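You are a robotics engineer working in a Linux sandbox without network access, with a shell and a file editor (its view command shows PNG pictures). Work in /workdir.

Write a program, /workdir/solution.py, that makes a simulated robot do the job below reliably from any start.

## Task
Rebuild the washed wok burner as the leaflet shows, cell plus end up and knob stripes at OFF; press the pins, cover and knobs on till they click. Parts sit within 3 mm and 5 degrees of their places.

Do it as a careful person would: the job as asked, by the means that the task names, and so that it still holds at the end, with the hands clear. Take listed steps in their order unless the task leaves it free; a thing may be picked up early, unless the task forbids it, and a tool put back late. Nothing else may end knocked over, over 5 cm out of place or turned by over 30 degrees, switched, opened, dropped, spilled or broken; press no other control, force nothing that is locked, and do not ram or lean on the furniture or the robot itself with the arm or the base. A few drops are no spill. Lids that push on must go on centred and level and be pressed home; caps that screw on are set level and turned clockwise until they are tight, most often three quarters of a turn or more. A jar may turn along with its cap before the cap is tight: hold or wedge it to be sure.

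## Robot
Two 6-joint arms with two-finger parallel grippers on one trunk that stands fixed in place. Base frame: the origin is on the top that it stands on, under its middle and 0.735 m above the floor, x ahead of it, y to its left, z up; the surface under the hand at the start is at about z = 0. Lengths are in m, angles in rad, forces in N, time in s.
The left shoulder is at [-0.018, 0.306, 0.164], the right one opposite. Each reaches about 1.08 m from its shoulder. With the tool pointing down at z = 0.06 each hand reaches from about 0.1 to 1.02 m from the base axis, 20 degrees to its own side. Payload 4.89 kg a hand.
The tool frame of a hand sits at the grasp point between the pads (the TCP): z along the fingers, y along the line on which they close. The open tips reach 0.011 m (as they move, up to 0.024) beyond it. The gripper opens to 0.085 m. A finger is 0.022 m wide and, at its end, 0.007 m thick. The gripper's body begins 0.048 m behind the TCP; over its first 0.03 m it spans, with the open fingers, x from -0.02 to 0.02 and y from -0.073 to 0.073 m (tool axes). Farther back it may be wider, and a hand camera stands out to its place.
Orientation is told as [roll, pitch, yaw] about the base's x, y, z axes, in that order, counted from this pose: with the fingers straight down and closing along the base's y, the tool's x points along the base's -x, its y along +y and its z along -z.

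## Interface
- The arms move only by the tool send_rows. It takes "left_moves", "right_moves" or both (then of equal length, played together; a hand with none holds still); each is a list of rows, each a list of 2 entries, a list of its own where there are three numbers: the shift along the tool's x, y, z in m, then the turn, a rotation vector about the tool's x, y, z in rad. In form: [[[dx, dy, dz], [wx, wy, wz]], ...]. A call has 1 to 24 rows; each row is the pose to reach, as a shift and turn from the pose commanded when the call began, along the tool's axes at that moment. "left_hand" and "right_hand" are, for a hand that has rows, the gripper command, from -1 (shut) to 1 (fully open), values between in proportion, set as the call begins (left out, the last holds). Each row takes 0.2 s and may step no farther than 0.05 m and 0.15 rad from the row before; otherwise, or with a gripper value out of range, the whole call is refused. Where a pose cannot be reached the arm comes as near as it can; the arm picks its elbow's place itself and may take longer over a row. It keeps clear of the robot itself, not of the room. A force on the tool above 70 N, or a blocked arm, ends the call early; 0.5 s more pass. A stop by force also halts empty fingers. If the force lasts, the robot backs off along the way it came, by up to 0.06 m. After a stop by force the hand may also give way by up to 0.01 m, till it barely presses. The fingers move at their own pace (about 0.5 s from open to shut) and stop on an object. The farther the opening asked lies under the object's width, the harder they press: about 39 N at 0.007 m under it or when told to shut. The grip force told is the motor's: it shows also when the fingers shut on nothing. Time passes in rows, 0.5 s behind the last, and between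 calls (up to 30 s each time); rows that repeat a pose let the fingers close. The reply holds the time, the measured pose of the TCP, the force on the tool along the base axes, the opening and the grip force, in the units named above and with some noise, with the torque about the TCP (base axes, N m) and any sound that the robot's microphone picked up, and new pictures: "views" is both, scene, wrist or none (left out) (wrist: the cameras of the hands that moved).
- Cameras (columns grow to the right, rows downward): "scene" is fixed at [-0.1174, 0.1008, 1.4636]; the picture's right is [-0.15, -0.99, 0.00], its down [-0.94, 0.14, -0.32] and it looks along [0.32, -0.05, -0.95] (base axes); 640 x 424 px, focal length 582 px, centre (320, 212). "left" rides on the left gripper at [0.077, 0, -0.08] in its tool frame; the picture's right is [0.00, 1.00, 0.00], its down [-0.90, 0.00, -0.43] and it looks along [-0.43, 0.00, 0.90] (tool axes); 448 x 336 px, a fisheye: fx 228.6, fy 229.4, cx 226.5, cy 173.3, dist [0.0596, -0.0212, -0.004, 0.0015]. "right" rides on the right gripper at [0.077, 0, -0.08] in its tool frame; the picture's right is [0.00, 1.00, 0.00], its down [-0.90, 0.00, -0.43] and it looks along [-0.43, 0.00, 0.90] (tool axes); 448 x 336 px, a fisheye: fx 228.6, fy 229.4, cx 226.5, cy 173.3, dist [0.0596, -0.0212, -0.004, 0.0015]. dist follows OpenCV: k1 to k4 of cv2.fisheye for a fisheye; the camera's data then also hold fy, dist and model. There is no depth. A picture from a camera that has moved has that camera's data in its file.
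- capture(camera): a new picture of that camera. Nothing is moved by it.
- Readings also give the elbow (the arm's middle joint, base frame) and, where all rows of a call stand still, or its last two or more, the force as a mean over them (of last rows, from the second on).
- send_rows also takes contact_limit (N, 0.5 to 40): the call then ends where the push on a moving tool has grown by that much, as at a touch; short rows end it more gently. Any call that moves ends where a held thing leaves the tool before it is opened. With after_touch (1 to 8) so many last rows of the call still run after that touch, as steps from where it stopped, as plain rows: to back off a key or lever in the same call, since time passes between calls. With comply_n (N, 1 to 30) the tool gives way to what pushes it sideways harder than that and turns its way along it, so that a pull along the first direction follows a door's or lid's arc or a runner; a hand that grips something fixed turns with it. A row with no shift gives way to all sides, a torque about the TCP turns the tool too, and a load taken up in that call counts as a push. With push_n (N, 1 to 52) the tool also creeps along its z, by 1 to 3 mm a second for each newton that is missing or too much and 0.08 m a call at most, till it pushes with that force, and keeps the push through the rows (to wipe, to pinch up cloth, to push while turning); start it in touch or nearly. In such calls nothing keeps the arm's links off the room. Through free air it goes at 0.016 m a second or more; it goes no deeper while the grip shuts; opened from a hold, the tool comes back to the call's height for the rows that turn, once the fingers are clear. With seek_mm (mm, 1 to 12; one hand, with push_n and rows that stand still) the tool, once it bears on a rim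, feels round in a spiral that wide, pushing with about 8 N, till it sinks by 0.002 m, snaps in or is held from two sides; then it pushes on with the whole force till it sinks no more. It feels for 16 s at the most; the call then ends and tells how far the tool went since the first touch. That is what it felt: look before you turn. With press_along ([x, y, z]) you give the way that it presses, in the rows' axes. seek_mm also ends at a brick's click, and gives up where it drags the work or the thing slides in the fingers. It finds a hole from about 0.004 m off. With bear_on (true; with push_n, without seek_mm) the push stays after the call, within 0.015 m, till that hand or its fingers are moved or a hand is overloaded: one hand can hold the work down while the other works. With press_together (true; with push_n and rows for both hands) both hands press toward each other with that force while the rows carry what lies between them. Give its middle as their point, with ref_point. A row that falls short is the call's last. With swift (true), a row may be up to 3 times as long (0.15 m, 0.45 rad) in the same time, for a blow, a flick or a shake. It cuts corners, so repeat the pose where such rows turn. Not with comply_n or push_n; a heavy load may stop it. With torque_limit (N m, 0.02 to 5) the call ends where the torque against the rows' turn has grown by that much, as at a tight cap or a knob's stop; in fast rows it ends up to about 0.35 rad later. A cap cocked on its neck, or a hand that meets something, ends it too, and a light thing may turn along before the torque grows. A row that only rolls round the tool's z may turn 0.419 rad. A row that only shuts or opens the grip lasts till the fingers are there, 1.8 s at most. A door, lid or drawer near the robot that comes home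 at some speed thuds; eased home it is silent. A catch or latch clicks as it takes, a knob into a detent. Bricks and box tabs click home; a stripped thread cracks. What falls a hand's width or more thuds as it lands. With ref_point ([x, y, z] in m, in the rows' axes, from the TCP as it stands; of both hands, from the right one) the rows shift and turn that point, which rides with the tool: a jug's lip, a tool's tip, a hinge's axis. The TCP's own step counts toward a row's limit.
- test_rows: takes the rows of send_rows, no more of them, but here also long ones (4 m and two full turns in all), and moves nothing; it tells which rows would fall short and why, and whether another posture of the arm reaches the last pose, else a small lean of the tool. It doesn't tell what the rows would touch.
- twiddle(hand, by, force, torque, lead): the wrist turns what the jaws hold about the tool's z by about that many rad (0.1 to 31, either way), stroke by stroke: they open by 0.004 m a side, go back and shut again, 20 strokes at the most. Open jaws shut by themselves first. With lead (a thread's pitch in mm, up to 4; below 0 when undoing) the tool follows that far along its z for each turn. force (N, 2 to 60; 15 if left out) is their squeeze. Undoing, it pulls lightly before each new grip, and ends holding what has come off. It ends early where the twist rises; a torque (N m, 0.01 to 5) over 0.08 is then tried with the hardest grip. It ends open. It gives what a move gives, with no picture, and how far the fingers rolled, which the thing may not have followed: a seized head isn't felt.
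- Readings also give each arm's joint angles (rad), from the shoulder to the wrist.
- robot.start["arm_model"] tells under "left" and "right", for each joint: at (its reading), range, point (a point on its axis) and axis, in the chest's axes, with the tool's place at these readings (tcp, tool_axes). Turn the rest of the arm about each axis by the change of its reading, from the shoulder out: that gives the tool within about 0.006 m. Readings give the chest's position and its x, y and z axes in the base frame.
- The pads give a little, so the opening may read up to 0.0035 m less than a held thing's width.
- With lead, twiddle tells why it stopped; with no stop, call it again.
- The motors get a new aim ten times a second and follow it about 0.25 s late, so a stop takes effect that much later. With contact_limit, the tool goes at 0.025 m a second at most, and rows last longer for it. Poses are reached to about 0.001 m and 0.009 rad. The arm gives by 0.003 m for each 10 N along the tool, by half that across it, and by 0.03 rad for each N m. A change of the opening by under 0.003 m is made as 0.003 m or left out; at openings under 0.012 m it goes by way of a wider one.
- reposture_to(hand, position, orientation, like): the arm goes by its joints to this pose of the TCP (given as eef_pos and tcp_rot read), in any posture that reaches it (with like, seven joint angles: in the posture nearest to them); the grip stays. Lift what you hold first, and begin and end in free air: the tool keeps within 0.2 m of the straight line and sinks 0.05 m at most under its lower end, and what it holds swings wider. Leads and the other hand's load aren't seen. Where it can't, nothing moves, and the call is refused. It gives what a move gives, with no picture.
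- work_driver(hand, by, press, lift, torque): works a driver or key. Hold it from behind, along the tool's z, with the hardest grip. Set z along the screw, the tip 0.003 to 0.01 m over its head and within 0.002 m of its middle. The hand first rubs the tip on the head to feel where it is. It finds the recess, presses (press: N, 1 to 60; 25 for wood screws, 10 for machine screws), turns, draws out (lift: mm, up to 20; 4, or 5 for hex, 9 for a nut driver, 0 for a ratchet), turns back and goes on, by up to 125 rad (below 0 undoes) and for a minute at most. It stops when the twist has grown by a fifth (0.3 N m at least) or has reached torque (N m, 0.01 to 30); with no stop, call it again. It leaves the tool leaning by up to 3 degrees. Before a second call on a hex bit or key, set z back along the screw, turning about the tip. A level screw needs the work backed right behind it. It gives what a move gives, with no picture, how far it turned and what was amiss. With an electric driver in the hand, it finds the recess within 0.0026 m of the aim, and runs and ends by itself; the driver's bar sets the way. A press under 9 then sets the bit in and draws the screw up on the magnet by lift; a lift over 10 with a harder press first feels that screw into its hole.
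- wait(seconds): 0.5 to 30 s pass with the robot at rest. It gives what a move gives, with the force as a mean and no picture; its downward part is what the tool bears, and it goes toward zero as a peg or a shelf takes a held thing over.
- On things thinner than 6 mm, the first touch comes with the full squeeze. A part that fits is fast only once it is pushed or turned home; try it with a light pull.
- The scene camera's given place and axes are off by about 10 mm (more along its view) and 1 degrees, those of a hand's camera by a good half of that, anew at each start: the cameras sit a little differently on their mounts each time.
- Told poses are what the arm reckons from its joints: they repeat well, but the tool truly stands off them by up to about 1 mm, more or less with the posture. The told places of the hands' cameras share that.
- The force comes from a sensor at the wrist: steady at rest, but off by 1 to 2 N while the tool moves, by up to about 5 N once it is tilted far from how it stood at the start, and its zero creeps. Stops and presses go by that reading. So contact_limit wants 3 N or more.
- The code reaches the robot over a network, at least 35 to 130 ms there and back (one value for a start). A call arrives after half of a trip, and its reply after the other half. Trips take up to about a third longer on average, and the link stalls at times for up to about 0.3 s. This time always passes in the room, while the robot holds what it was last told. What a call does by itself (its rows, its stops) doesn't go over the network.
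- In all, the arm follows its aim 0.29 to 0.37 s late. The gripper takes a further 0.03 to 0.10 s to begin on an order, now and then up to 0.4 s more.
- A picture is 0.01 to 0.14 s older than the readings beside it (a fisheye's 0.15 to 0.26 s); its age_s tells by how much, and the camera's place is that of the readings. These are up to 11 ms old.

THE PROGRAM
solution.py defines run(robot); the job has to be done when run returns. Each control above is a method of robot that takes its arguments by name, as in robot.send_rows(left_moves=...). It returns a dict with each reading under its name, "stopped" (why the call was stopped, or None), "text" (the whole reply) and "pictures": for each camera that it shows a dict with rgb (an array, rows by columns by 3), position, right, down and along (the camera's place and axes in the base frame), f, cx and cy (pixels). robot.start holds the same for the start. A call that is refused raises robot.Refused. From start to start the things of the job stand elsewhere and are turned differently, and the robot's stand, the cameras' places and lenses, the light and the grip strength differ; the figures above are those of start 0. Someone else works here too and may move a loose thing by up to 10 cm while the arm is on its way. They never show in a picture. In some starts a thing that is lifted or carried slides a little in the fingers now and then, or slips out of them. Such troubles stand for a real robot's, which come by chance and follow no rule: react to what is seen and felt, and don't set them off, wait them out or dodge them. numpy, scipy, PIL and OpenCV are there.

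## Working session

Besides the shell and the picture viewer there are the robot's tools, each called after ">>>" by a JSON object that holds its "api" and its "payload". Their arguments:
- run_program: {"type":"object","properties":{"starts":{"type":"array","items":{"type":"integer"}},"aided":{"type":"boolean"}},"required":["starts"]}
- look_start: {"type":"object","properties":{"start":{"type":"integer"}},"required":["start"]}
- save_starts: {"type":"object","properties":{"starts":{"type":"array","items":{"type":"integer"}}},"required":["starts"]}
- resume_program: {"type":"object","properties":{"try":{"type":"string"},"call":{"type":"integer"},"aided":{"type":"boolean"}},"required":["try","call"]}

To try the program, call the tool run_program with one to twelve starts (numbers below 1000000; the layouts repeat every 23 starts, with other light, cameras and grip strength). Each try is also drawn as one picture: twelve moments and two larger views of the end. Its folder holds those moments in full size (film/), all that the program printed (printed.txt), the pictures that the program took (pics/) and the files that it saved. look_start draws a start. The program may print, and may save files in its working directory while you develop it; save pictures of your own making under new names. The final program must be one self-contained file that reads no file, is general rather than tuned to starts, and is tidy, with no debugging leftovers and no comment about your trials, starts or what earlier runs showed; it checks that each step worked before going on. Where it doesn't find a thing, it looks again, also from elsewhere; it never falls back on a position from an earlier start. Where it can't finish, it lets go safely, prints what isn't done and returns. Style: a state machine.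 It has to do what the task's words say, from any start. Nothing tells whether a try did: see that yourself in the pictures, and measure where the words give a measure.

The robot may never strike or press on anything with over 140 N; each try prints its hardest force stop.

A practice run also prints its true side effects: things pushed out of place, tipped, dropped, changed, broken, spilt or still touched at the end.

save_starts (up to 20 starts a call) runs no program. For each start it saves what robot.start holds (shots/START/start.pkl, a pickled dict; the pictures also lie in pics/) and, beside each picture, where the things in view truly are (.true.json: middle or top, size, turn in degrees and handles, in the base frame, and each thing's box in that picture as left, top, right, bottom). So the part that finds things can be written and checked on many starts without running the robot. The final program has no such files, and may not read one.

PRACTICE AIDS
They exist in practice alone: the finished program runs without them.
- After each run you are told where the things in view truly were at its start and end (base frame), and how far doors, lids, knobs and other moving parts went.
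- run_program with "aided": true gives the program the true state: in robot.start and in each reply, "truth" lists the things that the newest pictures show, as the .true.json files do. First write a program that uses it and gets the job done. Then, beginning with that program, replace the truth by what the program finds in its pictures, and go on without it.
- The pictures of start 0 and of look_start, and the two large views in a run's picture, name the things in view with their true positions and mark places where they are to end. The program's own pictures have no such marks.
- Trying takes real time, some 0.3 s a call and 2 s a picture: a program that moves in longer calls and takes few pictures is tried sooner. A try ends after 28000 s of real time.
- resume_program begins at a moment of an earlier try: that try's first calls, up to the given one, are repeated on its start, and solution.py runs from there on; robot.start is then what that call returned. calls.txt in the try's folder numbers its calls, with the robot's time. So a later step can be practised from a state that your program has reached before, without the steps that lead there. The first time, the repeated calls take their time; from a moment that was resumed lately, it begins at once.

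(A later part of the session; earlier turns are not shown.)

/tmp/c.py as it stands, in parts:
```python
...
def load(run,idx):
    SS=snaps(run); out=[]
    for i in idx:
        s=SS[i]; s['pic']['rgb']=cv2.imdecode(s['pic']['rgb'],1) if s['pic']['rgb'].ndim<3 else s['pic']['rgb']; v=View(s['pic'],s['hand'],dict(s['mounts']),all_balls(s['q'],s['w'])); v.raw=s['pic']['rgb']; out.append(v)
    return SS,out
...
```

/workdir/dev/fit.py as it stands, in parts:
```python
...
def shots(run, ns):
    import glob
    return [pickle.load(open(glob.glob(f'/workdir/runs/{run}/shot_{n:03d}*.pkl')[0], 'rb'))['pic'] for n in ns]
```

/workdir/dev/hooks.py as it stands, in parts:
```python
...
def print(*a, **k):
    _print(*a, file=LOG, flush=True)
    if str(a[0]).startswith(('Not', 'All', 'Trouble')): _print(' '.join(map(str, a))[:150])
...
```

```bash
cd /workdir && cat src/g_plan.py
```

```text
# ---------------------------------------------------------------- choosing where to look from

CAMERA = shift(0.077, 0, -0.08) @ turn(1, -0.445) @ turn(2, TURN / 4)


def seconds(a, b):
    """About how long the tool takes from one pose to another."""
    move, spin = between(a, b)
    return max(norm(move) / 0.2, norm(spin) / 0.65)


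def viewpoint(target, yaw, lean, distance):
    """The tool pose that has the target in the clear part of the picture, above the fingers."""
    focus = carry(CAMERA, [0, -0.15 * distance, distance])
    return shift(*target) @ turn(2, yaw) @ turn(1, -lean) @ DOWN @ shift(*-focus)


def in_sight(camera, points, hiders, robot_balls):
    """Which points a camera at this pose would show."""
    eye = camera[:3, 3]
    x, y, z = carry(inverse(camera), points).T
    seen = (np.abs(x) < 1.1 * z) & (np.abs(y) < 0.72 * z)
    rays, centres = points[seen] - eye, robot_balls[:, :3] - eye
    outside = norm(centres) > robot_balls[:, 3] + 0.01
    centres, radii = centres[outside], robot_balls[outside, 3] + 0.004
    along = unit(rays) @ centres.T
    blocked = (along > 0) & (along < norm(rays)[:, None]) & (norm(centres) ** 2 - along ** 2 < radii ** 2)
    seen[seen] = ~blocked.any(1)
    if seen.any():
        seen[seen] = ~hiders.hide(points[seen], eye)
    return seen


class Curiosity:
    """How much a further picture would tell about some points, after the views so far."""

    def __init__(self, points, near, views, hiders, slope=0.0):
        self.points, self.near, self.hiders, self.slope = points, near, hiders, slope
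        self.past = []
        for view in views:
            seen = view.sees(points)[1]
            if seen.any():
                seen[seen] = ~hiders.hide(points[seen], view.eye)
                self.past.append((self.clarity(view.eye) * seen, unit(view.eye - points)))

    def clarity(self, eye):
        sight = eye - self.points
        slope = np.arccos(unit(sight)[:, 2])
        return ramp(-norm(sight), -1.5 * self.near, -self.near) * ramp(slope, self.slope - 0.6, self.slope)

    def left(self, eye=None):
        """For each point, the share that is still unknown, as seen from an eye or from anywhere."""
        share = np.ones(len(self.points))
        for clarity, sight in self.past:
            alike = 0 if eye is None else ramp((unit(eye - self.points) * sight).sum(1), 0.6, 0.98)
            share *= 1 - clarity * (0.65 + 0.33 * alike)
        return share

    def gain(self, camera, robot_balls):
        eye = camera[:3, 3]
        return (self.left(eye) * self.clarity(eye)) @ in_sight(camera, self.points, self.hiders, robot_balls)


# ---------------------------------------------------------------- choosing a grip

HOVER = 0.055
RELEASE = 0.008
PAD = 11
SPINS = [turn(2, k * TURN / 24) for k in range(24)]
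LEANS = (0, 0.2, -0.2, 0.4, -0.4, 0.6, -0.6, 0.8, -0.8, 1.0, -1.0)


@dataclass
class Plan:
    cost: float
    hand: str
    hold: np.ndarray       # the tool's pose in the part's frame
    width: float           # between the pads when they hold the part
    opening: float
    goal: np.ndarray       # where the part is to be put
    to_seat: bool = True


def upright_holds(kind):
    """Ways to hold a part from above: cost, the tool's pose, the width held and the opening to come with.

    The pads' lowest corner lies near the foot of the band, and their tips cross the part's axis
    in their middle or toward one side.
    """
    low, high = kind.band
    centre = shift(kind.wall * MM, 0, 0) if kind.model is ARM else shift(0, kind.wall * MM, 0)
    for lean, lift, aside, spare, flip in itertools.product(
            LEANS, (0, 3, -3), (0, -5, 5), (22, 9), (0, TURN / 2) if kind.wall else (0,)):
        slant = abs(math.sin(lean))
        foot = low + lift + (PAD + aside) * slant
        contact = min(high - foot, (PAD - aside) / (slant + 1e-9))
        if contact > 3.5 and (lean or not aside):
            hold = (centre @ shift(z=foot * MM) @ turn(2, flip) @ turn(1, lean) @ DOWN
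                    @ shift(-aside * np.sign(lean) * MM, 0, -fingertip(kind.thickness * MM)))
            cost = (3 * abs(lean) + 0.2 * abs(lift) + 0.04 * (aside + 5) + 0.6 * (spare < 20)
                    + 2 * ramp(-contact, -8, -3))
            yield cost, hold, kind.thickness * MM, (kind.thickness + spare) * MM


def pad_places():
    """Costs and poses of the pads' tips about a point that they are to pinch, in a frame whose z is up.

    Their lowest corner lies a little deeper than the point, and they cover it in their middle or toward one side.
    """
    for lean, (cost, depth), side in itertools.product(LEANS, ((0, 9), (1, 4.4), (4, 1.9)), (0, -1, 1)):
        sine, cosine = abs(math.sin(lean)) + 1e-9, math.cos(lean)
        behind, ahead = depth * sine / cosine, min(depth * cosine / sine, 2 * PAD * cosine)
        play = (behind + ahead) / 2 - 4
        if play > 2 or not side:
            aside = math.copysign(1, lean) * (PAD * cosine - (ahead - behind) / 2 + side * play)
            yield cost + abs(side), shift(-aside * MM, 0, (PAD * sine - depth) * MM) @ turn(1, lean) @ DOWN


def free_holds(kind, pose):
    """Ways to hold a part in any pose, across one of its widths; told like the upright ones."""
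    for middle, direction, width in kind.widths:
        for spin in SPINS[:12 if direction[0] and kind.model is not ARM else 1]:
            across = spin @ shift(*np.multiply(middle, MM)) @ tipped(np.eye(3)[1], unit(np.array(direction)))
            up = (pose @ across)[2, :3]
            for cost, tips in pad_places() if abs(up[1]) < 0.72 else ():
                hold = across @ turn(1, math.atan2(up[0], up[2])) @ tips @ shift(z=-fingertip(width * MM))
                if kind.model.bulk.gap(placed(hold, finger_balls((width + 3) * MM))) > 0:
                    for flip, (extra, spare) in itertools.product(SPINS[::12], ((0, 22), (0.6, 10), (4, 5))):
                        yield cost + extra + 3 * abs(up[1]), hold @ flip, width * MM, min((width + spare) * MM, OPEN)


def above(pose, height):
    """A tool pose drawn back as steeply upward as can be without going sideways to the pads."""
    return shift(*height * unit(UP - pose[2, 1] * pose[:3, 1])) @ pose


def pinched(planned, reached):
    """The hold once the pads have shut: as reached, but with the part centred and square between them."""
    move, spin = between(planned, reached)
    return planned @ twist([move[0], 0, move[2], 0, spin[1], 0])


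@functools.cache
def swept(width, opening):
    """The room that the fingers need to go between two openings."""
    return np.vstack([finger_balls(width), finger_balls(opening)])


def cheapest(plans):
    return min(filter(None, plans), key=lambda plan: plan.cost, default=None)


class Planner:
    """Finds a hand and a hold with which a part can be both taken and put.

    chance blurs the costs, so that a second try differs from the first.
    """

    def __init__(self, arms, scene, part, chance=0.0):
        self.arms, self.scene, self.part, self.chance = arms, scene, part, chance
        self.solids = scene.things(part)
        self.gauges = {hand: arms.gauge(hand, self.solids, scene.walls(), PARKED) for hand in HANDS}
        self.holds = sorted(upright_holds(part.kind), key=lambda entry: entry[0])

    def around(self, point):
        return Solids(self.solids).around(point[None], 0.22)

    def cost(self, hand, pose, nearby_solids, fingers):
        """How awkward it is to come down to this tool pose; infinite if it can't be done."""
        if pose[2, 2] > -0.4 or nearby_solids.gap(placed(pose, fingers)) < 0.8 * MM:
            return math.inf
        joints = [joints_for(hand, above(pose, height)) for height in (0, HOVER, HOVER + 0.04)]
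        gaps = [nearby_solids.gap(placed(above(pose, height), fingers)) for height in (0, 0.012, 0.03)]
        if min(gaps) < 0.8 * MM or any(q is None for q in joints):
            return math.inf
        gap, spare = np.min([self.gauges[hand](q, PALM_BALLS, fingers) for q in joints], 0)
        if gap < 0.005 or spare < 0.004:
            return math.inf
        q = joints[0]
        return (3 * ramp(-gaps[0], -0.006, 0) + 2 * ramp(-gaps[1], -0.012, 0) + 2 * ramp(-gap, -0.025, 0)
                + 2 * ramp(-spare, -0.03, 0) + 3 * ramp(-q[2], -0.9, -0.2) + 2 * ramp(abs(q[5]), 2.4, 3)
                + 3 * (1 + pose[2, 2]))

    def best(self, goal, to_seat=True):
        """The cheapest plan that takes the part straight to a goal, or None."""
        part, kind = self.part, self.part.kind
        spins = SPINS[:1] if kind.model is ARM else SPINS
        at_part, at_goal = self.around(part.middle), self.around(goal[:3, 3])
        lowest, plan = math.inf, None
        for extra, hold, width, opening in self.holds:
            opened, released = swept(width, opening), swept(width, width + RELEASE)
            for hand in HANDS if extra < lowest - 2 else ():
                takes = np.array([self.cost(hand, part.pose @ spin @ hold, at_part, opened) for spin in spins])
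                if extra + takes.min() >= lowest:
                    continue
                puts = np.array([self.cost(hand, goal @ spin @ hold, at_goal, released) for spin in spins])
                rolls = [[0 if q is None else q[5] for q in (joints_for(hand, pose @ spin @ hold) for spin in spins)]
                         for pose in (part.pose, goal)]
                total = extra + takes[:, None] + puts + 0.3 * np.abs(np.subtract.outer(*rolls))
                total += 0.3 * np.abs(rolls[0] - self.arms.joints(hand)[5])[:, None] + self.arms.parked(hand)
                total += self.chance * self.arms.random.random(total.shape)
                if to_seat and not kind.round:
                    total[~np.eye(len(spins), dtype=bool)] = math.inf
                take, put = np.unravel_index(total.argmin(), total.shape)
                if total[take, put] < lowest:
                    lowest = total[take, put]
                    plan = Plan(lowest, hand, spins[take] @ hold, width, opening,
                                goal @ spins[put] @ inverse(spins[take]), to_seat)
        return plan

    def takes(self, pose):
        """All the ways to take the part at any pose, as plans without a goal, the cheapest first."""
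        plans, nearby_solids = [], self.around(pose[:3, 3])
        for (extra, hold, width, opening), hand in itertools.product(free_holds(self.part.kind, pose), HANDS):
            cost = extra + self.cost(hand, pose @ hold, nearby_solids, swept(width, opening))
            if cost < math.inf:
                plans.append(Plan(cost + self.chance * self.arms.random.random(), hand, hold, width, opening, None))
        return sorted(plans, key=lambda plan: plan.cost)

    def slant_cost(self, spot, nearby_solids):
        """How awkward it is to take a part that lies along the x of this spot from the side of its top."""
        pose, fingers = spot @ shift(z=0.035) @ turn(1, 0.85) @ DOWN, finger_balls(OPEN)
        return min(self.cost(hand, pose @ flip, nearby_solids, fingers) for hand in HANDS for flip in SPINS[::12])

    def puts(self, takes, places, standing):
        """Plans that end the cheapest takes by standing the part at a place, or by laying it ready for that."""
        model, tries = self.part.kind.model, dict.fromkeys(HANDS, 0)
        spots = [(shift(*place) @ spin, self.around(place)) for place in places for spin in SPINS[::2]]
        extras = [0 if standing else self.slant_cost(*spot) for spot in spots]
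        for take in takes:
            up = UP if standing else side_up(model, -take.hold[:3, 2])
            rest, fingers = resting(model, 0, up), swept(take.width, take.width + RELEASE)
            rest = turn(2, -math.atan2(rest[1, 2], rest[0, 2])) @ rest
            drop = max(MM - (carry(rest @ take.hold, fingers[:, :3])[:, 2] - fingers[:, 3]).min(), 0)
            if up @ take.hold[:3, 2] > -0.55 or drop > 7 * MM * (not standing) or tries[take.hand] > 12:
                continue
            tries[take.hand] += 1
            roll = joints_for(take.hand, self.part.pose @ take.hold)[5]
            for (spot, nearby_solids), extra in zip(spots, extras):
                goal = shift(z=drop) @ spot @ rest
                cost = take.cost + extra + self.cost(take.hand, goal @ take.hold, nearby_solids, fingers)
                if cost < math.inf:
                    cost += 0.3 * abs(joints_for(take.hand, goal @ take.hold)[5] - roll) + 300 * drop
                    yield replace(take, cost=cost, goal=goal, to_seat=False)

    def by_stages(self):
        """A plan that brings the part to a free place on the table, where it can be gripped better."""
        model, places = self.part.kind.model, self.scene.free_places(self.part)
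        plan = cheapest(self.best(shift(*place) @ resting(model, spin), False)
                        for place in places for spin in np.arange(0, TURN, TURN / 8 if model is ARM else TURN))
        if plan and tilt(self.part.pose) < 0.3:
            return plan
        takes = self.takes(self.part.pose)
        return cheapest([plan, *self.puts(takes, places, True)]) or cheapest(self.puts(takes, places, False))

    def touches(self):
        """The easiest ways to put the closed fingers on the part's top, as plans without a goal."""
        part, plans, nearby_solids = self.part, [], self.around(self.part.middle)
        inside = placed(part.pose, part.kind.model.filling)
        tops = inside[:, :3] + inside[:, 3:] * UP
        top = tops[np.argmin(norm(tops - tops.mean(0)) - 2 * tops[:, 2])]
        for hand, spin, lean in itertools.product(HANDS, SPINS, LEANS):
            pose = shift(*top) @ spin @ turn(1, lean) @ DOWN @ shift(np.sign(lean) * PAD * MM, 0, -fingertip(0))
            cost = self.cost(hand, pose, nearby_solids, finger_balls(0)) + self.chance * self.arms.random.random()
            plans.append(Plan(cost + 3 * abs(lean), hand, inverse(part.pose) @ pose, 0, 0, None, False))
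        return sorted(plans, key=lambda plan: plan.cost)[:30]

    def drag(self):
        """A plan that draws the part along the ground to where it has more room and can be gripped."""
        part, scene, plans = self.part, self.scene, []
        touches, nearby_solids = self.touches(), self.around(part.middle)
        solids, inside = Solids(self.solids + scene.walls()), placed(part.pose, part.kind.model.filling)
        moves = np.array([length * spin[:3, 0] for length in (0.025, 0.06) for spin in SPINS])
        rooms = [solids.distance(part.middle + move + nearby(0.04, 0.02) + 0.05 * UP).mean() for move in moves]
        for move in moves[np.argsort(rooms)[::-1]]:
            gaps = [solids.gap(placed(shift(*share * move), inside)) for share in np.linspace(0, 1, 7)]
            here, there = scene.grounded([part.middle, part.middle + move])[:, 2]
            if len(plans) < 5 and min(gaps) > min(gaps[0], 0) - 2 * MM and there > here - 0.01:
                goal = shift(*move) @ part.pose
                costs = [touch.cost + self.cost(touch.hand, goal @ touch.hold, nearby_solids, finger_balls(0))
                         for touch in touches]
                if min(costs) < math.inf:
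                    later = min((take.cost for take in self.takes(goal)), default=30 + len(plans))
                    plans.append(replace(touches[np.argmin(costs)], cost=min(costs) + later, goal=goal))
        return cheapest(plans)
```

```bash
cd /workdir && sed -n 330,430p src/i_job.py && cat src/d_parts.py && cat /tmp/t2.py && cat dev/show.py && cat dev/x_resume.py
```

```text
            self.set_down()

    def put_straight_down(self):
        if self.held:
            pose = self.arms.pose(self.plan.hand)
            self.target = shift(z=0.03 - pose[2, 3]) @ pose
            self.lower(0.004)
            self.let_go()

    def sightings(self, middle, reach):
        """Looks closely at whatever is like the missing part, on its seat or near a point; gives scores and poses."""
        scene, part, model = self.scene, self.part, self.part.kind.model
        seat, seen = scene.case @ self.seat, []
        near = closest(self.views, carry(seat, model.middle))
        if len(near) > 1 and (pose := scene.measure_seated(part, near, seat, part.kind.least - 0.1)) is not None:
            yield 1, pose
        for suspect in scene.suspects(part.kind, self.views, middle, reach):
            point = carry(suspect, model.middle)
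            if all(norm(point - other) > TILE / 2 for other in seen):
                seen.append(point)
                self.examine(carry(suspect, model.corners) + 2 * MM * UP, 2, 0.5)
                guesses = [suspect] + scene.fallen_guesses(part.kind, self.views, point, 60)
                yield from scene.candidates(part.kind, self.views, guesses)[:1]

    def confirm(self):
        """Makes sure that the part is still under the hand, and measures its place anew."""
        part, model = self.part, self.part.kind.model
        views, hiders = [self.snap(self.plan.hand)], Solids(self.scene.things(part))
        if len(views[0].outline(model, part.pose, hiders)[0]) < 20:
            return
        slack = [0.004, 0.004, 1e-6, 1e-6, 1e-6, 1e-6 if part.kind.round and tilt(part.pose) < 0.1 else 0.05]
        pose = fit(model, part.pose, views, slack, hiders, (4, 3, 2, 1.5))
        trace('confirm', ((pose - part.pose)[:3, 3] / MM).round(1), round(match(model, pose, views, hiders), 2))  # dev
        note(self, model, pose)  # dev
        if match(model, pose, views, hiders) < (0.21 if model is PIN else 0.33):
            self.scene.forget([part])
            raise Trouble('it is no longer where it was')
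        part.pose = pose

    def watch(self):
        """Takes a picture of the held part and measures how it sits between the fingers."""
        if not self.gripping():
            raise Trouble('it has slipped out')
        plan = self.plan
        tool, view = self.arms.pose(plan.hand), self.snap(plan.hand)
        views = self.in_hand + [view.carried(inverse(tool))]
        pose, self.in_hand = held_pose(self.part.kind.model, inverse(plan.hold), views, -tool[2, :3])
        trace('watch', (between(inverse(plan.hold), pose)[0] / MM).round(1), np.degrees(between(inverse(plan.hold), pose)[1]).round(1))  # dev
        note(self, self.part.kind.model, tool @ pose)  # dev
        plan.hold = inverse(pose)
        return view

    def aim(self):
        """Measures the held part and the case in one picture, and sets the tool's target at the seat."""
        scene, plan = self.scene, self.plan
        view = self.watch()
        held = moved(self.arms.pose(plan.hand) @ inverse(plan.hold), self.part.kind.model.solids)
        case = scene.fit_case([view], held)
        if case is None:
            self.surveyed = False
            raise Trouble('the case is no longer where it was')
        note(self, CASE, case)  # dev
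        self.target = case @ inverse(scene.case) @ plan.goal @ plan.hold

    def true_up(self):
        """Turns the knob on its spindle, before it is pressed on, till the stripe points to OFF."""
        arms, plan = self.arms, self.plan
        self.watch()
        knob = arms.pose(plan.hand) @ inverse(plan.hold)
        error = wrap(heading(plan.goal) - heading(knob))
        trace('true up', round(math.degrees(error), 1))  # dev
        if abs(error) > 0.03:
            arms.line(plan.hand, knob @ turn(2, error) @ plan.hold, rest=2)

    def measure_seated(self, part, views):
        """The part's pose and its seat's as the views show them; the first is None if it isn't there."""
        case = self.scene.fit_case(views, moved(part.pose, part.kind.model.solids))
        seat = part.pose if case is None else case @ inverse(self.scene.case) @ part.pose
        return self.scene.measure_seated(part, views, seat), seat

    def verify(self, part, seat, fast):
        """Counts a part as seated if it is fast and the views, more of them where there is doubt, show it there."""
        part.seat = None
        for pictures, limit in ((0, 0.6), (2, 0.75), (2, 0.9)):
            self.examine(part.middle + nearby(0.03, 0.02) + part.kind.model.size * UP, pictures, 0)
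            pose, place = self.measure_seated(part, closest(self.views, part.middle))
            if fast and pose is not None and astray(part.kind, pose, place) < limit:
                part.seat = seat
                return
        self.scene.forget([part])
        part.pose = pose
        raise Trouble('it does not sit in its place' if fast else 'it has not clicked home')


def run(robot):
    Job(robot).work()


# ---------------------------------------------------------------- the things of the job (mm)
# The case's frame stands on the table under the brass post, with x from the knobs to the burner.

DECK = 70.5
SOCKETS = ((-19, 58.6), (-19, -58.6))
SPINDLES = ((-157, -15), (-157, -92))
WELL = (-152, 98)
SLOTS = [turn(2, k * TURN / 5) for k in range(5)]
RACK = [(0, 48 * k) for k in range(-2, 3)]
HOLDERS = ((-86, 100), (-86, 50))
STANDS = ((-176, 100), (-176, 28))


def case_model():
    corners = [(125, 135, DECK), (-195, 135, DECK), (-195, -135, DECK), (125, -135, DECK)]
    edges = [straight(a, b, UP, unit(np.cross(np.subtract(b, a), UP)))
             for a, b in zip(corners, corners[1:] + corners[:1])]
    edges += [turned([(119, DECK), (118, DECK), (118, 100), (108, 100), (108, 99)]),
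              turned([(13, DECK), (12, DECK), (12, 98.5), (0, 98.5)]),
              turned([(22, DECK), (20.8, DECK), (20.8, 71.4), (17.2, 71.4), (17.2, 71)], *WELL)]
    solids = [box((-195, -135, 0), (125, 135, DECK)), tube(108, 118, DECK, 100), tube(0, 12, DECK, 98.5)]
    for place in SOCKETS:
        edges.append(turned([(9, DECK), (7.5, DECK), (7.5, 82), (3.6, 82), (3.6, 81.9)], *place))
        solids.append(tube(0, 7.5, DECK, 82, *place))
    for place in SPINDLES:
        edges.append(turned([(13, DECK), (12, DECK), (12, 78), (3.9, 78), (3.9, 95.4), (0, 95.4)], *place))
        solids += [tube(0, 12, DECK, 78, *place), tube(0, 3.9, DECK, 95.4, *place)]
    for slot, side in itertools.product(SLOTS, (-1, 1)):
        y, inward = 3.5 * side, (0, -side, 0)
        edges.append(edges_moved(slot, np.vstack([
            straight((109, y, 100), (117, y, 100), UP, inward, 2),
            straight((108, y, 91), (108, y, 99), (-1, 0, 0), inward, 2),
            straight((118, y, 91), (118, y, 99), (1, 0, 0), inward, 2)])))
    return Model(edges, solids)


def mat_model():
    board, rails = ((-214, -135, 0), (66, 135, 8)), (1.5, 30.5)
    edges = [block(*board)] + [block((x - 4, -114, 8), (x + 4, 114, 22)) for x in rails]
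    edges += [turned([(9, 8), (8.4, 8), (8.4, 22), (3.4, 22), (3.4, 21.9)], *place) for place in HOLDERS]
    ends = np.reshape([-114, *(y + side for _, y in RACK for side in (-3.5, 3.5)), 114], (-1, 2))
    solids = [box(*board)] + [box((x - 4, low, 8), (x + 4, high, 22)) for x in rails for low, high in ends]
    solids += [tube(0, 8.4, 8, 22, *place) for place in HOLDERS]
    return Model(edges, solids + [tube(0, 20, 8, 15, *place) for place in STANDS])


def leaflet_model():
    corners = [(0, 205, 5), (0, -205, 5), (150, -205, 265), (150, 205, 265)]
    front = unit(np.array([-260.0, 0, 150]))
    edges = [straight(a, b, front, -front) for a, b in zip(corners, corners[1:] + corners[:1])]
    return Model(edges, moved(turn(1, math.pi / 6), [box((-2, -215, -20), (120, 215, 310))]))


CASE, MAT, LEAFLET = case_model(), mat_model(), leaflet_model()
PIN = Model([turned([(0, 0), (2.5, 0), (2.5, 11), (5.8, 11), (5.8, 32.5), (4, 37), (1.2, 37), (1.2, 42.7), (0, 43)])],
            [tube(0, 2.4, 0, 11), tube(0, 5.8, 11, 32.5), tube(0, 4, 32.5, 37), tube(0, 1.1, 37, 42.7)])
PAN = Model([turned([(72.3, 0), (106, 0), (106, 3), (76.4, 3), (76.4, 20), (72.3, 20), (72.3, 0), (73, 0)])],
            [tube(72.3, 106, 0, 3), tube(72.3, 76.4, 0, 20)])
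HEAD = Model([turned([(13, 0), (49.8, 0), (49.8, 22), (34.5, 22), (34.5, 25), (31, 25), (31, 22), (17.3, 22),
                      (17.3, 44), (13, 44), (13, 0), (14, 0)])],
             [tube(13, 49.8, 0, 22), tube(31, 34.5, 22, 25), tube(13, 17.3, 22, 44)])
RING = Model([turned([(36.2, 0), (51.8, 0), (51.8, 16), (36.2, 16), (36.2, 0), (37, 0)])], [tube(36.2, 51.8, 0, 16)])
BURNER = Model([turned([(0, 0), (12, 0), (12, 8), (19.9, 8), (19.9, 18.8), (14, 21), (0, 22)])],
               [tube(0, 12, 0, 8), tube(0, 19.9, 8, 19), tube(0, 13, 19, 21)])
ARM = Model([slab([(-35.6, 45.6), (-16.3, 37.6), (-8.2, 11.3), (13.8, 11.3), (13.8, 24), (24.8, 24), (24.8, 11.3),
                   (36, 11.3), (36, 64), (25, 68.2), (-35.6, 52)], -3, 3)],
            [box((-8, -3, 11.3), (13.8, 3, 24)), box((24.8, -3, 11.3), (36, 3, 64)), box((-12, -3, 24), (36, 3, 58)),
             box((-35.6, -3, 45.6), (-12, 3, 52)), box((12, -3, 58), (34, 3, 64.5))])
CELL = Model([turned([(0, 0), (16.4, 0), (16.4, 58.7), (15.6, 59.5), (4.6, 59.5), (4.6, 61), (0, 61)]),
              turned([(16.4, 42.5), (16.4, 42.6), (16.3, 42.6)])], [tube(0, 16.2, 0, 59.5)])
COVER = Model([turned([(0, 15.1), (17.5, 15.1), (17.5, 0), (21.3, 0), (21.3, 18.3), (15, 20.2), (0, 21)])],
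              [tube(17.5, 21.3, 0, 15.1), tube(0, 21.3, 15.1, 18.5)])
HOLLOW = Model([turned([(0, 15.1), (17.5, 15.1), (17.5, 0), (18, 0)])], COVER.solids)
BEZEL = Model([turned([(12.7, 0), (23.8, 0), (23.8, 9), (12.7, 9), (12.7, 0), (13, 0)])], [tube(12.7, 23.8, 0, 9)])
STRIPE = Model([straight((2, y, 24.4), (16.5, y, 24.4), UP, UP, 0.7) for y in (-1.75, 1.75)], [tube(0, 17, 0, 24)])
KNOB = Model([turned([(0, 0), (18.8, 0), (18.8, 22), (17, 24.2), (0, 24.2)]), STRIPE.edges],
             [tube(0, 18.7, 0, 22), tube(0, 17, 22, 24)])


def seats(places, height):
    return [shift(x * MM, y * MM, height * MM) for x, y in places]


def round_widths(diameter, height, length):
    """A round part can be pinched across at some height, or from end to end."""
    return ((0, 0, height), (1, 0, 0), diameter), ((0, 0, length / 2), (0, 0, 1), length)


@dataclass(eq=False)
class Kind:
    """What the program knows of one kind of part; lengths in mm."""
    name: str
    model: Model
    colour: str           # what it looks like in the slice at the height below
    level: float
    seats: list           # where it belongs, in the case's frame
    entry: float          # how far it goes in from the first place where it can catch
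    thickness: float      # between the pads
    band: tuple           # from which height to which the pads may hold it
    wall: float = 0       # how far from its axis the pads hold it
    round: bool = True
    least: float = 0.57   # the share of its outline that must show for it to count as found
    painted: float = 99   # how far up its colour reaches
    widths: tuple = ()    # where else it can be pinched: about which point, in which direction, how wide
    press: float = 0      # the push in N that clicks it home
    proud: float = 2.5    # how high over its seat it may come to rest when it is in
    homes: tuple = ()     # where the mat has a place for it, in the mat's frame


MIDDLE = [(0, 0)]
PIN_WIDTHS = round_widths(12, 23, 42.5)
ARM_WIDTHS = (((0.2, 0, 48.8), (1, 0, 0), 71.6), ((25, 0, 39.7), (0, 0, 1), 56.5),
              ((28.5, 0, 39.2), (-0.258, 0, 0.966), 57.5), ((13.9, 0, 37.6), (0.64, 0, 0.77), 68.3),
              ((20, 0, 55), (0, 1, 0), 6), ((25, 0, 32), (0, 1, 0), 6), ((-5, 0, 46), (0, 1, 0), 6))
KINDS = [
    Kind('drip pan', PAN, 'blue', 2, seats(MIDDLE, 70), 30, 4.6, (5, 20), wall=74.3),
    Kind('white spark pin', PIN, 'white', 22, seats(SOCKETS[:1], 71.5), 10.5, 12, (21, 33),
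         least=0.47, widths=PIN_WIDTHS, press=25, proud=8.6),
    Kind('copper flame sensor', PIN, 'copper', 22, seats(SOCKETS[1:], 71.5), 10.5, 12, (21, 33),
         least=0.52, widths=PIN_WIDTHS, press=25, proud=8.6),
    Kind('burner head', HEAD, None, 22, seats(MIDDLE, 70), 28.5, 35, (28, 44)),
    Kind('flame ring', RING, 'brass', 16, seats(MIDDLE, 92), 4, 17, (5, 16), wall=43.3),
    Kind('centre burner', BURNER, 'brass', 18.8, seats(MIDDLE, 106), 8, 40, (9, 19),
         widths=round_widths(40, 13.5, 22)),
    Kind('support arm', ARM, 'dark', 38, [slot @ shift(94.2 * MM, 0, 62.4 * MM) for slot in SLOTS], 26.5, 6, (42, 64),
         wall=17, round=False, widths=ARM_WIDTHS, homes=seats(RACK, 0)),
    Kind('cell', CELL, 'red', 14, seats([WELL], 28), 43.5, 33, (48, 59),
         painted=42, widths=round_widths(33, 33, 61)),
    Kind('cell cover', COVER, 'dark', 18.3, seats([WELL], 75.5), 14, 43, (7, 18),
         widths=round_widths(43, 9, 21), press=25, proud=4.5),
    Kind('bezel', BEZEL, None, 9, seats(SPINDLES, DECK), 8, 48, (1.5, 9),
         widths=round_widths(48, 4.5, 9), homes=seats(STANDS, 15)),
    Kind('knob', KNOB, 'dark', 22, seats(SPINDLES, 79), 16.5, 38, (8, 24),
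         round=False, widths=round_widths(38, 12, 24), press=25, proud=4.5)]
exec(open('/workdir/dev/t_plan.py').read().split("def f(job)")[0])
import collections
SS=snaps('023_start173'); S=scene_at(SS[48]); part=S.parts[10]; P=part.pose
print(part.kind.name,P.round(3), 'case frame', carry(inverse(S.case),carry(P,np.array([[-35.6,0,48],[25,0,68.2],[36,0,11.3],[-8,0,11.3]])*MM))/MM)
print('mat',carry(inverse(S.case),carry(S.mat,np.array([[-214,135,8],[66,135,8]])*MM))/MM)
A=Arms(FakeRobot({h:PARKED for h in HANDS})); PL=Planner(A,S,part); near=PL.around(P[:3,3])
best=collections.defaultdict(list)
for extra,hold,w,o in free_holds(part.kind,P):
    pose=P@hold; F=swept(w,o); g=[near.gap(placed(above(pose,h),F)) for h in (0,.012,.03)]
    d=near.distances(placed(pose,F)[:,:3])-F[:,3:]; i,j=np.unravel_index(d.argmin(),d.shape)
    best[round(w/MM,1)].append((round(min(g)/MM,1),round(o/MM),round(tilt(pose@DOWN),2),j,(F[i]/MM).round().tolist(),round(near.gap(placed(pose,PALM_BALLS))/MM,1)))
for w,v in best.items(): print(w,len(v),sorted(v)[::-1][:3])
"""show.py RUN first last [scale] [crop-size]: snaps with their noted models"""
exec(open('/workdir/dev/lib.py').read())
run=sys.argv[1]; idx=[int(a) for a in sys.argv[2].split(',')] if ',' in sys.argv[2] else range(*map(int,sys.argv[2].split(':')))
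sc=int(sys.argv[3]) if len(sys.argv)>3 else 1; size=int(sys.argv[4]) if len(sys.argv)>4 else None
at=np.array(eval(sys.argv[5])) if len(sys.argv)>5 else None
mounts={h:np.eye(4) for h in HANDS}; SS=pickle.load(open(f'/workdir/runs/{run}/shots.pkl','rb')); ims=[]
for i in idx:
    s=SS[i]; s['pic']['rgb']=cv2.imdecode(s['pic']['rgb'],1); v=View(s['pic'],s['hand'],dict(s['mounts']),all_balls(s['q'],s['w'])); v.raw=s['pic']['rgb']
    th=[(globals()[n],p) for n,p in s['notes']]
    c=at if at is not None else (carry(th[0][1],th[0][0].middle) if th else s['pose'][:3,3])
    im=draw(v,th if os.environ.get('NOTES','1')=='1' else [],sc,crop=(c,size) if size else None); cv2.putText(im,f"{i} {s['state']}",(4,14),0,0.5,(0,255,255),1); ims.append(im)
sheet(ims,min(len(ims),max(1,1400//ims[0].shape[1])))
# marks the first SEATED parts as seated, and stops once STOP_AT parts are
_init = Job.__init__
def init(self, robot):
    _init(self, robot)
    for part, seat in list(zip(self.scene.parts, [s for k in KINDS for s in k.seats]))[:SEATED]: part.seat = seat
Job.__init__ = init
_choose = Job.choose
def choose(self):
    if sum(p.seat is not None for p in self.scene.parts) >= STOP_AT or self.setbacks >= STOP_SETBACKS: print('All done here', self.setbacks); raise SystemExit
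    return _choose(self)
Job.choose = choose
```

```bash
cd /workdir && ls runs/023_start173 runs/023_start173/film | head -50; cat runs/023_start173/printed.txt | tail -20; cat dev/tr.sh; cat dev/t_plan.py
```

```text
runs/023_start173:
calls.txt
film
film.png
pics
printed.txt
shots.pkl
solution.py
trace.txt

runs/023_start173/film:
00_0s.png
01_25s.png
02_74s.png
03_100s.png
04_177s.png
05_223s.png
06_317s.png
07_396s.png
08_559s.png
09_695s.png
10_985s.png
11_1070s.png
Trouble with the support arm: there is no way to grip it
All done here 4
#!/bin/bash
# tr.sh RUN from to : compact trace
sed -n "$2,$3p" /workdir/runs/$1/trace.txt | cut -c1-${W:-150} | grep -v "^    look \|^    held \|^    case\|^    -- \(choose\|recover\)" | awk '/\[snap/{printf "%s", $0; next} {print}' | tr -s ' ' | sed 's/\[snap \([0-9]*\) [a-z]*\]/#\1/g' | uniq
exec(open('/workdir/dev/ev.py').read())
found_trace=lambda *a:None
def chain(S,part,seat,log):
    A=Arms(FakeRobot({h:PARKED for h in HANDS}))
    for stage in range(6):
        t0=time.time(); P=Planner(A,S,part); plan=P.best(S.case@seat) if tilt(part.pose)<1.1 else None
        if plan is None or tilt(plan.hold@DOWN)>0.7: plan=P.by_stages() or plan
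        if plan is None and (plan:=P.drag()):
            log.append(f"{plan.hand[0]} DRAG {((plan.goal-part.pose)[:2,3]/MM).round()} c{plan.cost:.1f} lean{tilt(part.pose@plan.hold@DOWN):.1f} {time.time()-t0:.0f}s"); part.pose=plan.goal; continue
        if plan is None: log.append(f'NONE({time.time()-t0:.0f}s)'); return False
        log.append(f"{plan.hand[0]} w{plan.width/MM:.0f}/{plan.opening/MM:.0f} c{plan.cost:.1f} lean{tilt(part.pose@plan.hold@DOWN):.1f} {'seat' if plan.to_seat else 'stand' if tilt(plan.goal)<0.1 else 'lay'} {time.time()-t0:.0f}s")
        if plan.to_seat: return True
        part.pose=S.settled(part.kind.model,plan.goal)
    return False
def f(job):
    run,a,b,idx,true,reach=job; SS=snaps(run); S=scene_at(SS[a]); V,_=load_views(run,S.mounts); V=V[a:b]
    part=S.parts[idx] if isinstance(idx,int) else next(p for p in S.parts if idx in p.kind.name and p.pose is None); k=part.kind; part.pose=None
    part.pose=S.candidates(k,V,S.fallen_guesses(k,V,np.array(true),60))[0][1]
    seat=next(s for s in k.seats if not any(p.seat is not None and np.allclose(s,p.seat) for p in S.parts)); log=[]; chain(S,part,seat,log)
    return f'{run} {k.name}: '+' > '.join(log)
if __name__=='__main__' and 't_plan.py' in sys.argv[0]:
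  pmap(f,[('017_start119',102,108,'arm',(.423,-.3,.013),.13),('017_start121',101,107,'arm',(.354,-.107,.015),.13),
 ('016_start14',109,114,'arm',(.433,-.072,.05),.13),('016_start20',150,153,'knob',(.263,-.642,.012),.13),
 ('016_start29',56,67,1,(.527,-.172,.006),.13),('017_start114',32,45,1,(.451,-.313,.019),.13)])
```

```bash
cd /workdir && cat runs/023_start173/trace.txt | cut -c1-170 | grep -v "look \|held \|case " | tail -70; python3 - <<'E'
import pickle
S=pickle.load(open('/workdir/runs/023_start173/shots.pkl','rb'));print(len(S),[(i,s['state']) for i,s in enumerate(S)][30:])
E
```

```text
    fitting 1369 67321
    support arm 0.74 [340. -87.  21.] 2.78 TAKEN
    -- choose 924.7
    Next: support arm
    -- reach 924.7
    plan support arm left 34.4 lean 2.88 0 (array([ 0.3263, -0.0839,  0.0584]), 2.7804795756194958)
    [snap 48 left]
    confirm [-0.7  0.9  0. ] 0.7
    -- drag 947.1
    in [0.52 0.   0.23] [-0.5  0.5  1.3] 0.0 TOUCH | 
    dragged [-23.08  -7.4   -0.27] [1.8 1.8 5.4] 0.0 None | 
    -- choose 954.7
    Next: support arm
    -- search 954.7
    [snap 49 left]
    [snap 50 left]
    [snap 51 left]
    fitting 1285 21858
    fitting 726 1183
    fitting 1361 80102
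    fitting 118 0
    fitting 1428 21571
    fitting 818 93434
    fitting 235 0
    fitting 1035 824898
    fitting 513 256
    [snap 52 left]
    [snap 53 left]
    fitting 1161 13607
    support arm 0.59 [317. -91.  21.] 2.66 TAKEN
    -- choose 991.1
    Next: support arm
    -- reach 991.1
    plan support arm left 38.6 lean 2.82 0 (array([ 0.3521, -0.0758,  0.0558]), 2.66413944007464)
    [snap 54 left]
    -- drag 1001.9
    in [-0.35  0.2   0.42] [-0.7  1.   1.2] 0.0 TOUCH | 
    dragged [24.45 -0.3   0.02] [-4.5 -0.2  6.2] 0.0 None | 
    -- choose 1009.4
    Next: support arm
    -- search 1009.4
    [snap 55 left]
    [snap 56 left]
    [snap 57 left]
    seated support arm [0.09, 0.0, 0.07, 0.05] [0.  0.4 0. ] [-0.   0.   0.1] 0.15
    fitting 2006 52856
    fitting 1279 11408
    fitting 1645 401880
    fitting 640 1726
    fitting 1140 34324
    fitting 1351 465520
    fitting 18 0
    fitting 676 38154
    fitting 808 213
    [snap 58 left]
    [snap 59 left]
    fitting 1530 161831
    support arm 0.65 [339. -93.  20.] 2.65 TAKEN
    -- choose 1048.0
    Next: support arm
    -- reach 1048.0
    plan support arm left 37.5 lean 2.8 0 (array([ 0.3244, -0.0769,  0.0551]), 2.648870584210327)
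    [snap 60 left]
    confirm [-0.4  0.2  0. ] 0.64
    -- drag 1062.4
    in [-0.49 -0.04  0.85] [-0.9  1.1  0.6] 0.0 TOUCH | 
    dragged [-24.59  -0.34  -1.25] [1.2 1.9 5.1] 0.0 None | 
    -- choose 1069.7
All done here 4
cpu 266.830950539
61 [(30, 'search'), (31, 'search'), (32, 'search'), (33, 'search'), (34, 'search'), (35, 'search'), (36, 'search'), (37, 'search'), (38, 'search'), (39, 'search'), (40, 'search'), (41, 'search'), (42, 'search'), (43, 'search'), (44, 'search'), (45, 'search'), (46, 'search'), (47, 'search'), (48, 'reach'), (49, 'search'), (50, 'search'), (51, 'search'), (52, 'search'), (53, 'search'), (54, 'reach'), (55, 'search'), (56, 'search'), (57, 'search'), (58, 'search'), (59, 'search'), (60, 'reach')]
```

View /workdir/runs/023_start173/film/11_1070s.png

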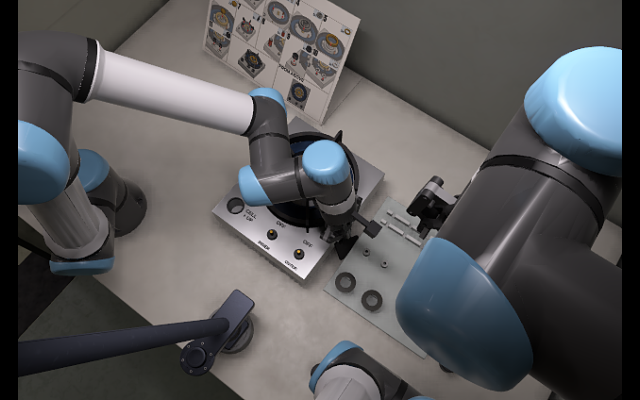

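```bash
cd /workdir && export OMP_NUM_THREADS=1 OPENBLAS_NUM_THREADS=1 && grep -n "def sheet" -A12 dev/lib.py; NOTES=0 python3 dev/show.py 023_start173 46,47,48,52,53,58 3 150 "(0.335,-0.088,0.03)"; timeout 300 python3 /tmp/t2.py
```

```text
32:def sheet(ims, cols, out='/workdir/pics/a.png'):
33-    ims=list(ims)
34-    while len(ims)%cols: ims.append(np.zeros_like(ims[0]))
35-    cv2.imwrite(out,np.vstack([np.hstack(ims[i:i+cols]) for i in range(0,len(ims),cols)]))
36-def fit_shape(build, prm, free, pose, views, slack, hiders=None, rounds=(3,2,2,1.5,1.5)):
37-    prm=dict(prm)
38-    for reach in rounds:
39-        m=build(prm); pose=fit(m,pose,views,slack,hiders,(reach,))
40-        D=[]
41-        for k in free:
42-            p2=dict(prm); p2[k]+=1e-4; e=build(p2).edges
43-            D.append((e[:,0]-m.edges[:,0])/1e-4 if e.shape==m.edges.shape else (m.edges[:,0]-build({**prm,k:prm[k]-1e-4}).edges[:,0])/1e-4)
44-        from scipy.spatial import cKDTree
support arm [[-0.968 -0.009 -0.251  0.35 ]
 [ 0.055  0.967 -0.249 -0.077]
 [ 0.245 -0.255 -0.936  0.058]
 [ 0.     0.     0.     1.   ]] case frame [[   0.321 -150.925    4.744]
 [ -63.371 -153.597    0.682]
 [ -59.98  -138.774   56.605]
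 [ -17.355 -140.541   45.834]]
mat [[-172.864 -165.522    8.   ]
 [ 107.09  -160.455    8.   ]]
71.6 366 [(np.float64(-0.4), 77, 1.02, np.int64(10), [8.0, -47.0, 4.0, 4.0], np.float64(-16.5)), (np.float64(-0.4), 77, 1.02, np.int64(10), [-8.0, 47.0, 4.0, 4.0], np.float64(6.7)), (np.float64(-1.0), 85, 0.83, np.int64(1), [8.0, -39.0, 12.0, 4.0], np.float64(26.4))]
68.3 402 [(np.float64(-4.0), 73, 0.63, np.int64(10), [8.0, 40.0, 12.0, 4.0], np.float64(-3.8)), (np.float64(-4.0), 73, 0.63, np.int64(10), [-8.0, -40.0, 12.0, 4.0], np.float64(-10.6)), (np.float64(-4.1), 85, 0.63, np.int64(10), [8.0, 46.0, 8.0, 4.0], np.float64(-3.8))]
6.0 654 [(np.float64(-15.3), 11, 0.65, np.int64(1), [7.0, 16.0, -21.0, 12.0], np.float64(0.2)), (np.float64(-15.3), 11, 0.65, np.int64(1), [-7.0, -16.0, -21.0, 12.0], np.float64(0.2)), (np.float64(-15.3), 11, 0.47, np.int64(1), [8.0, -14.0, -1.0, 4.0], np.float64(-4.8))]
```

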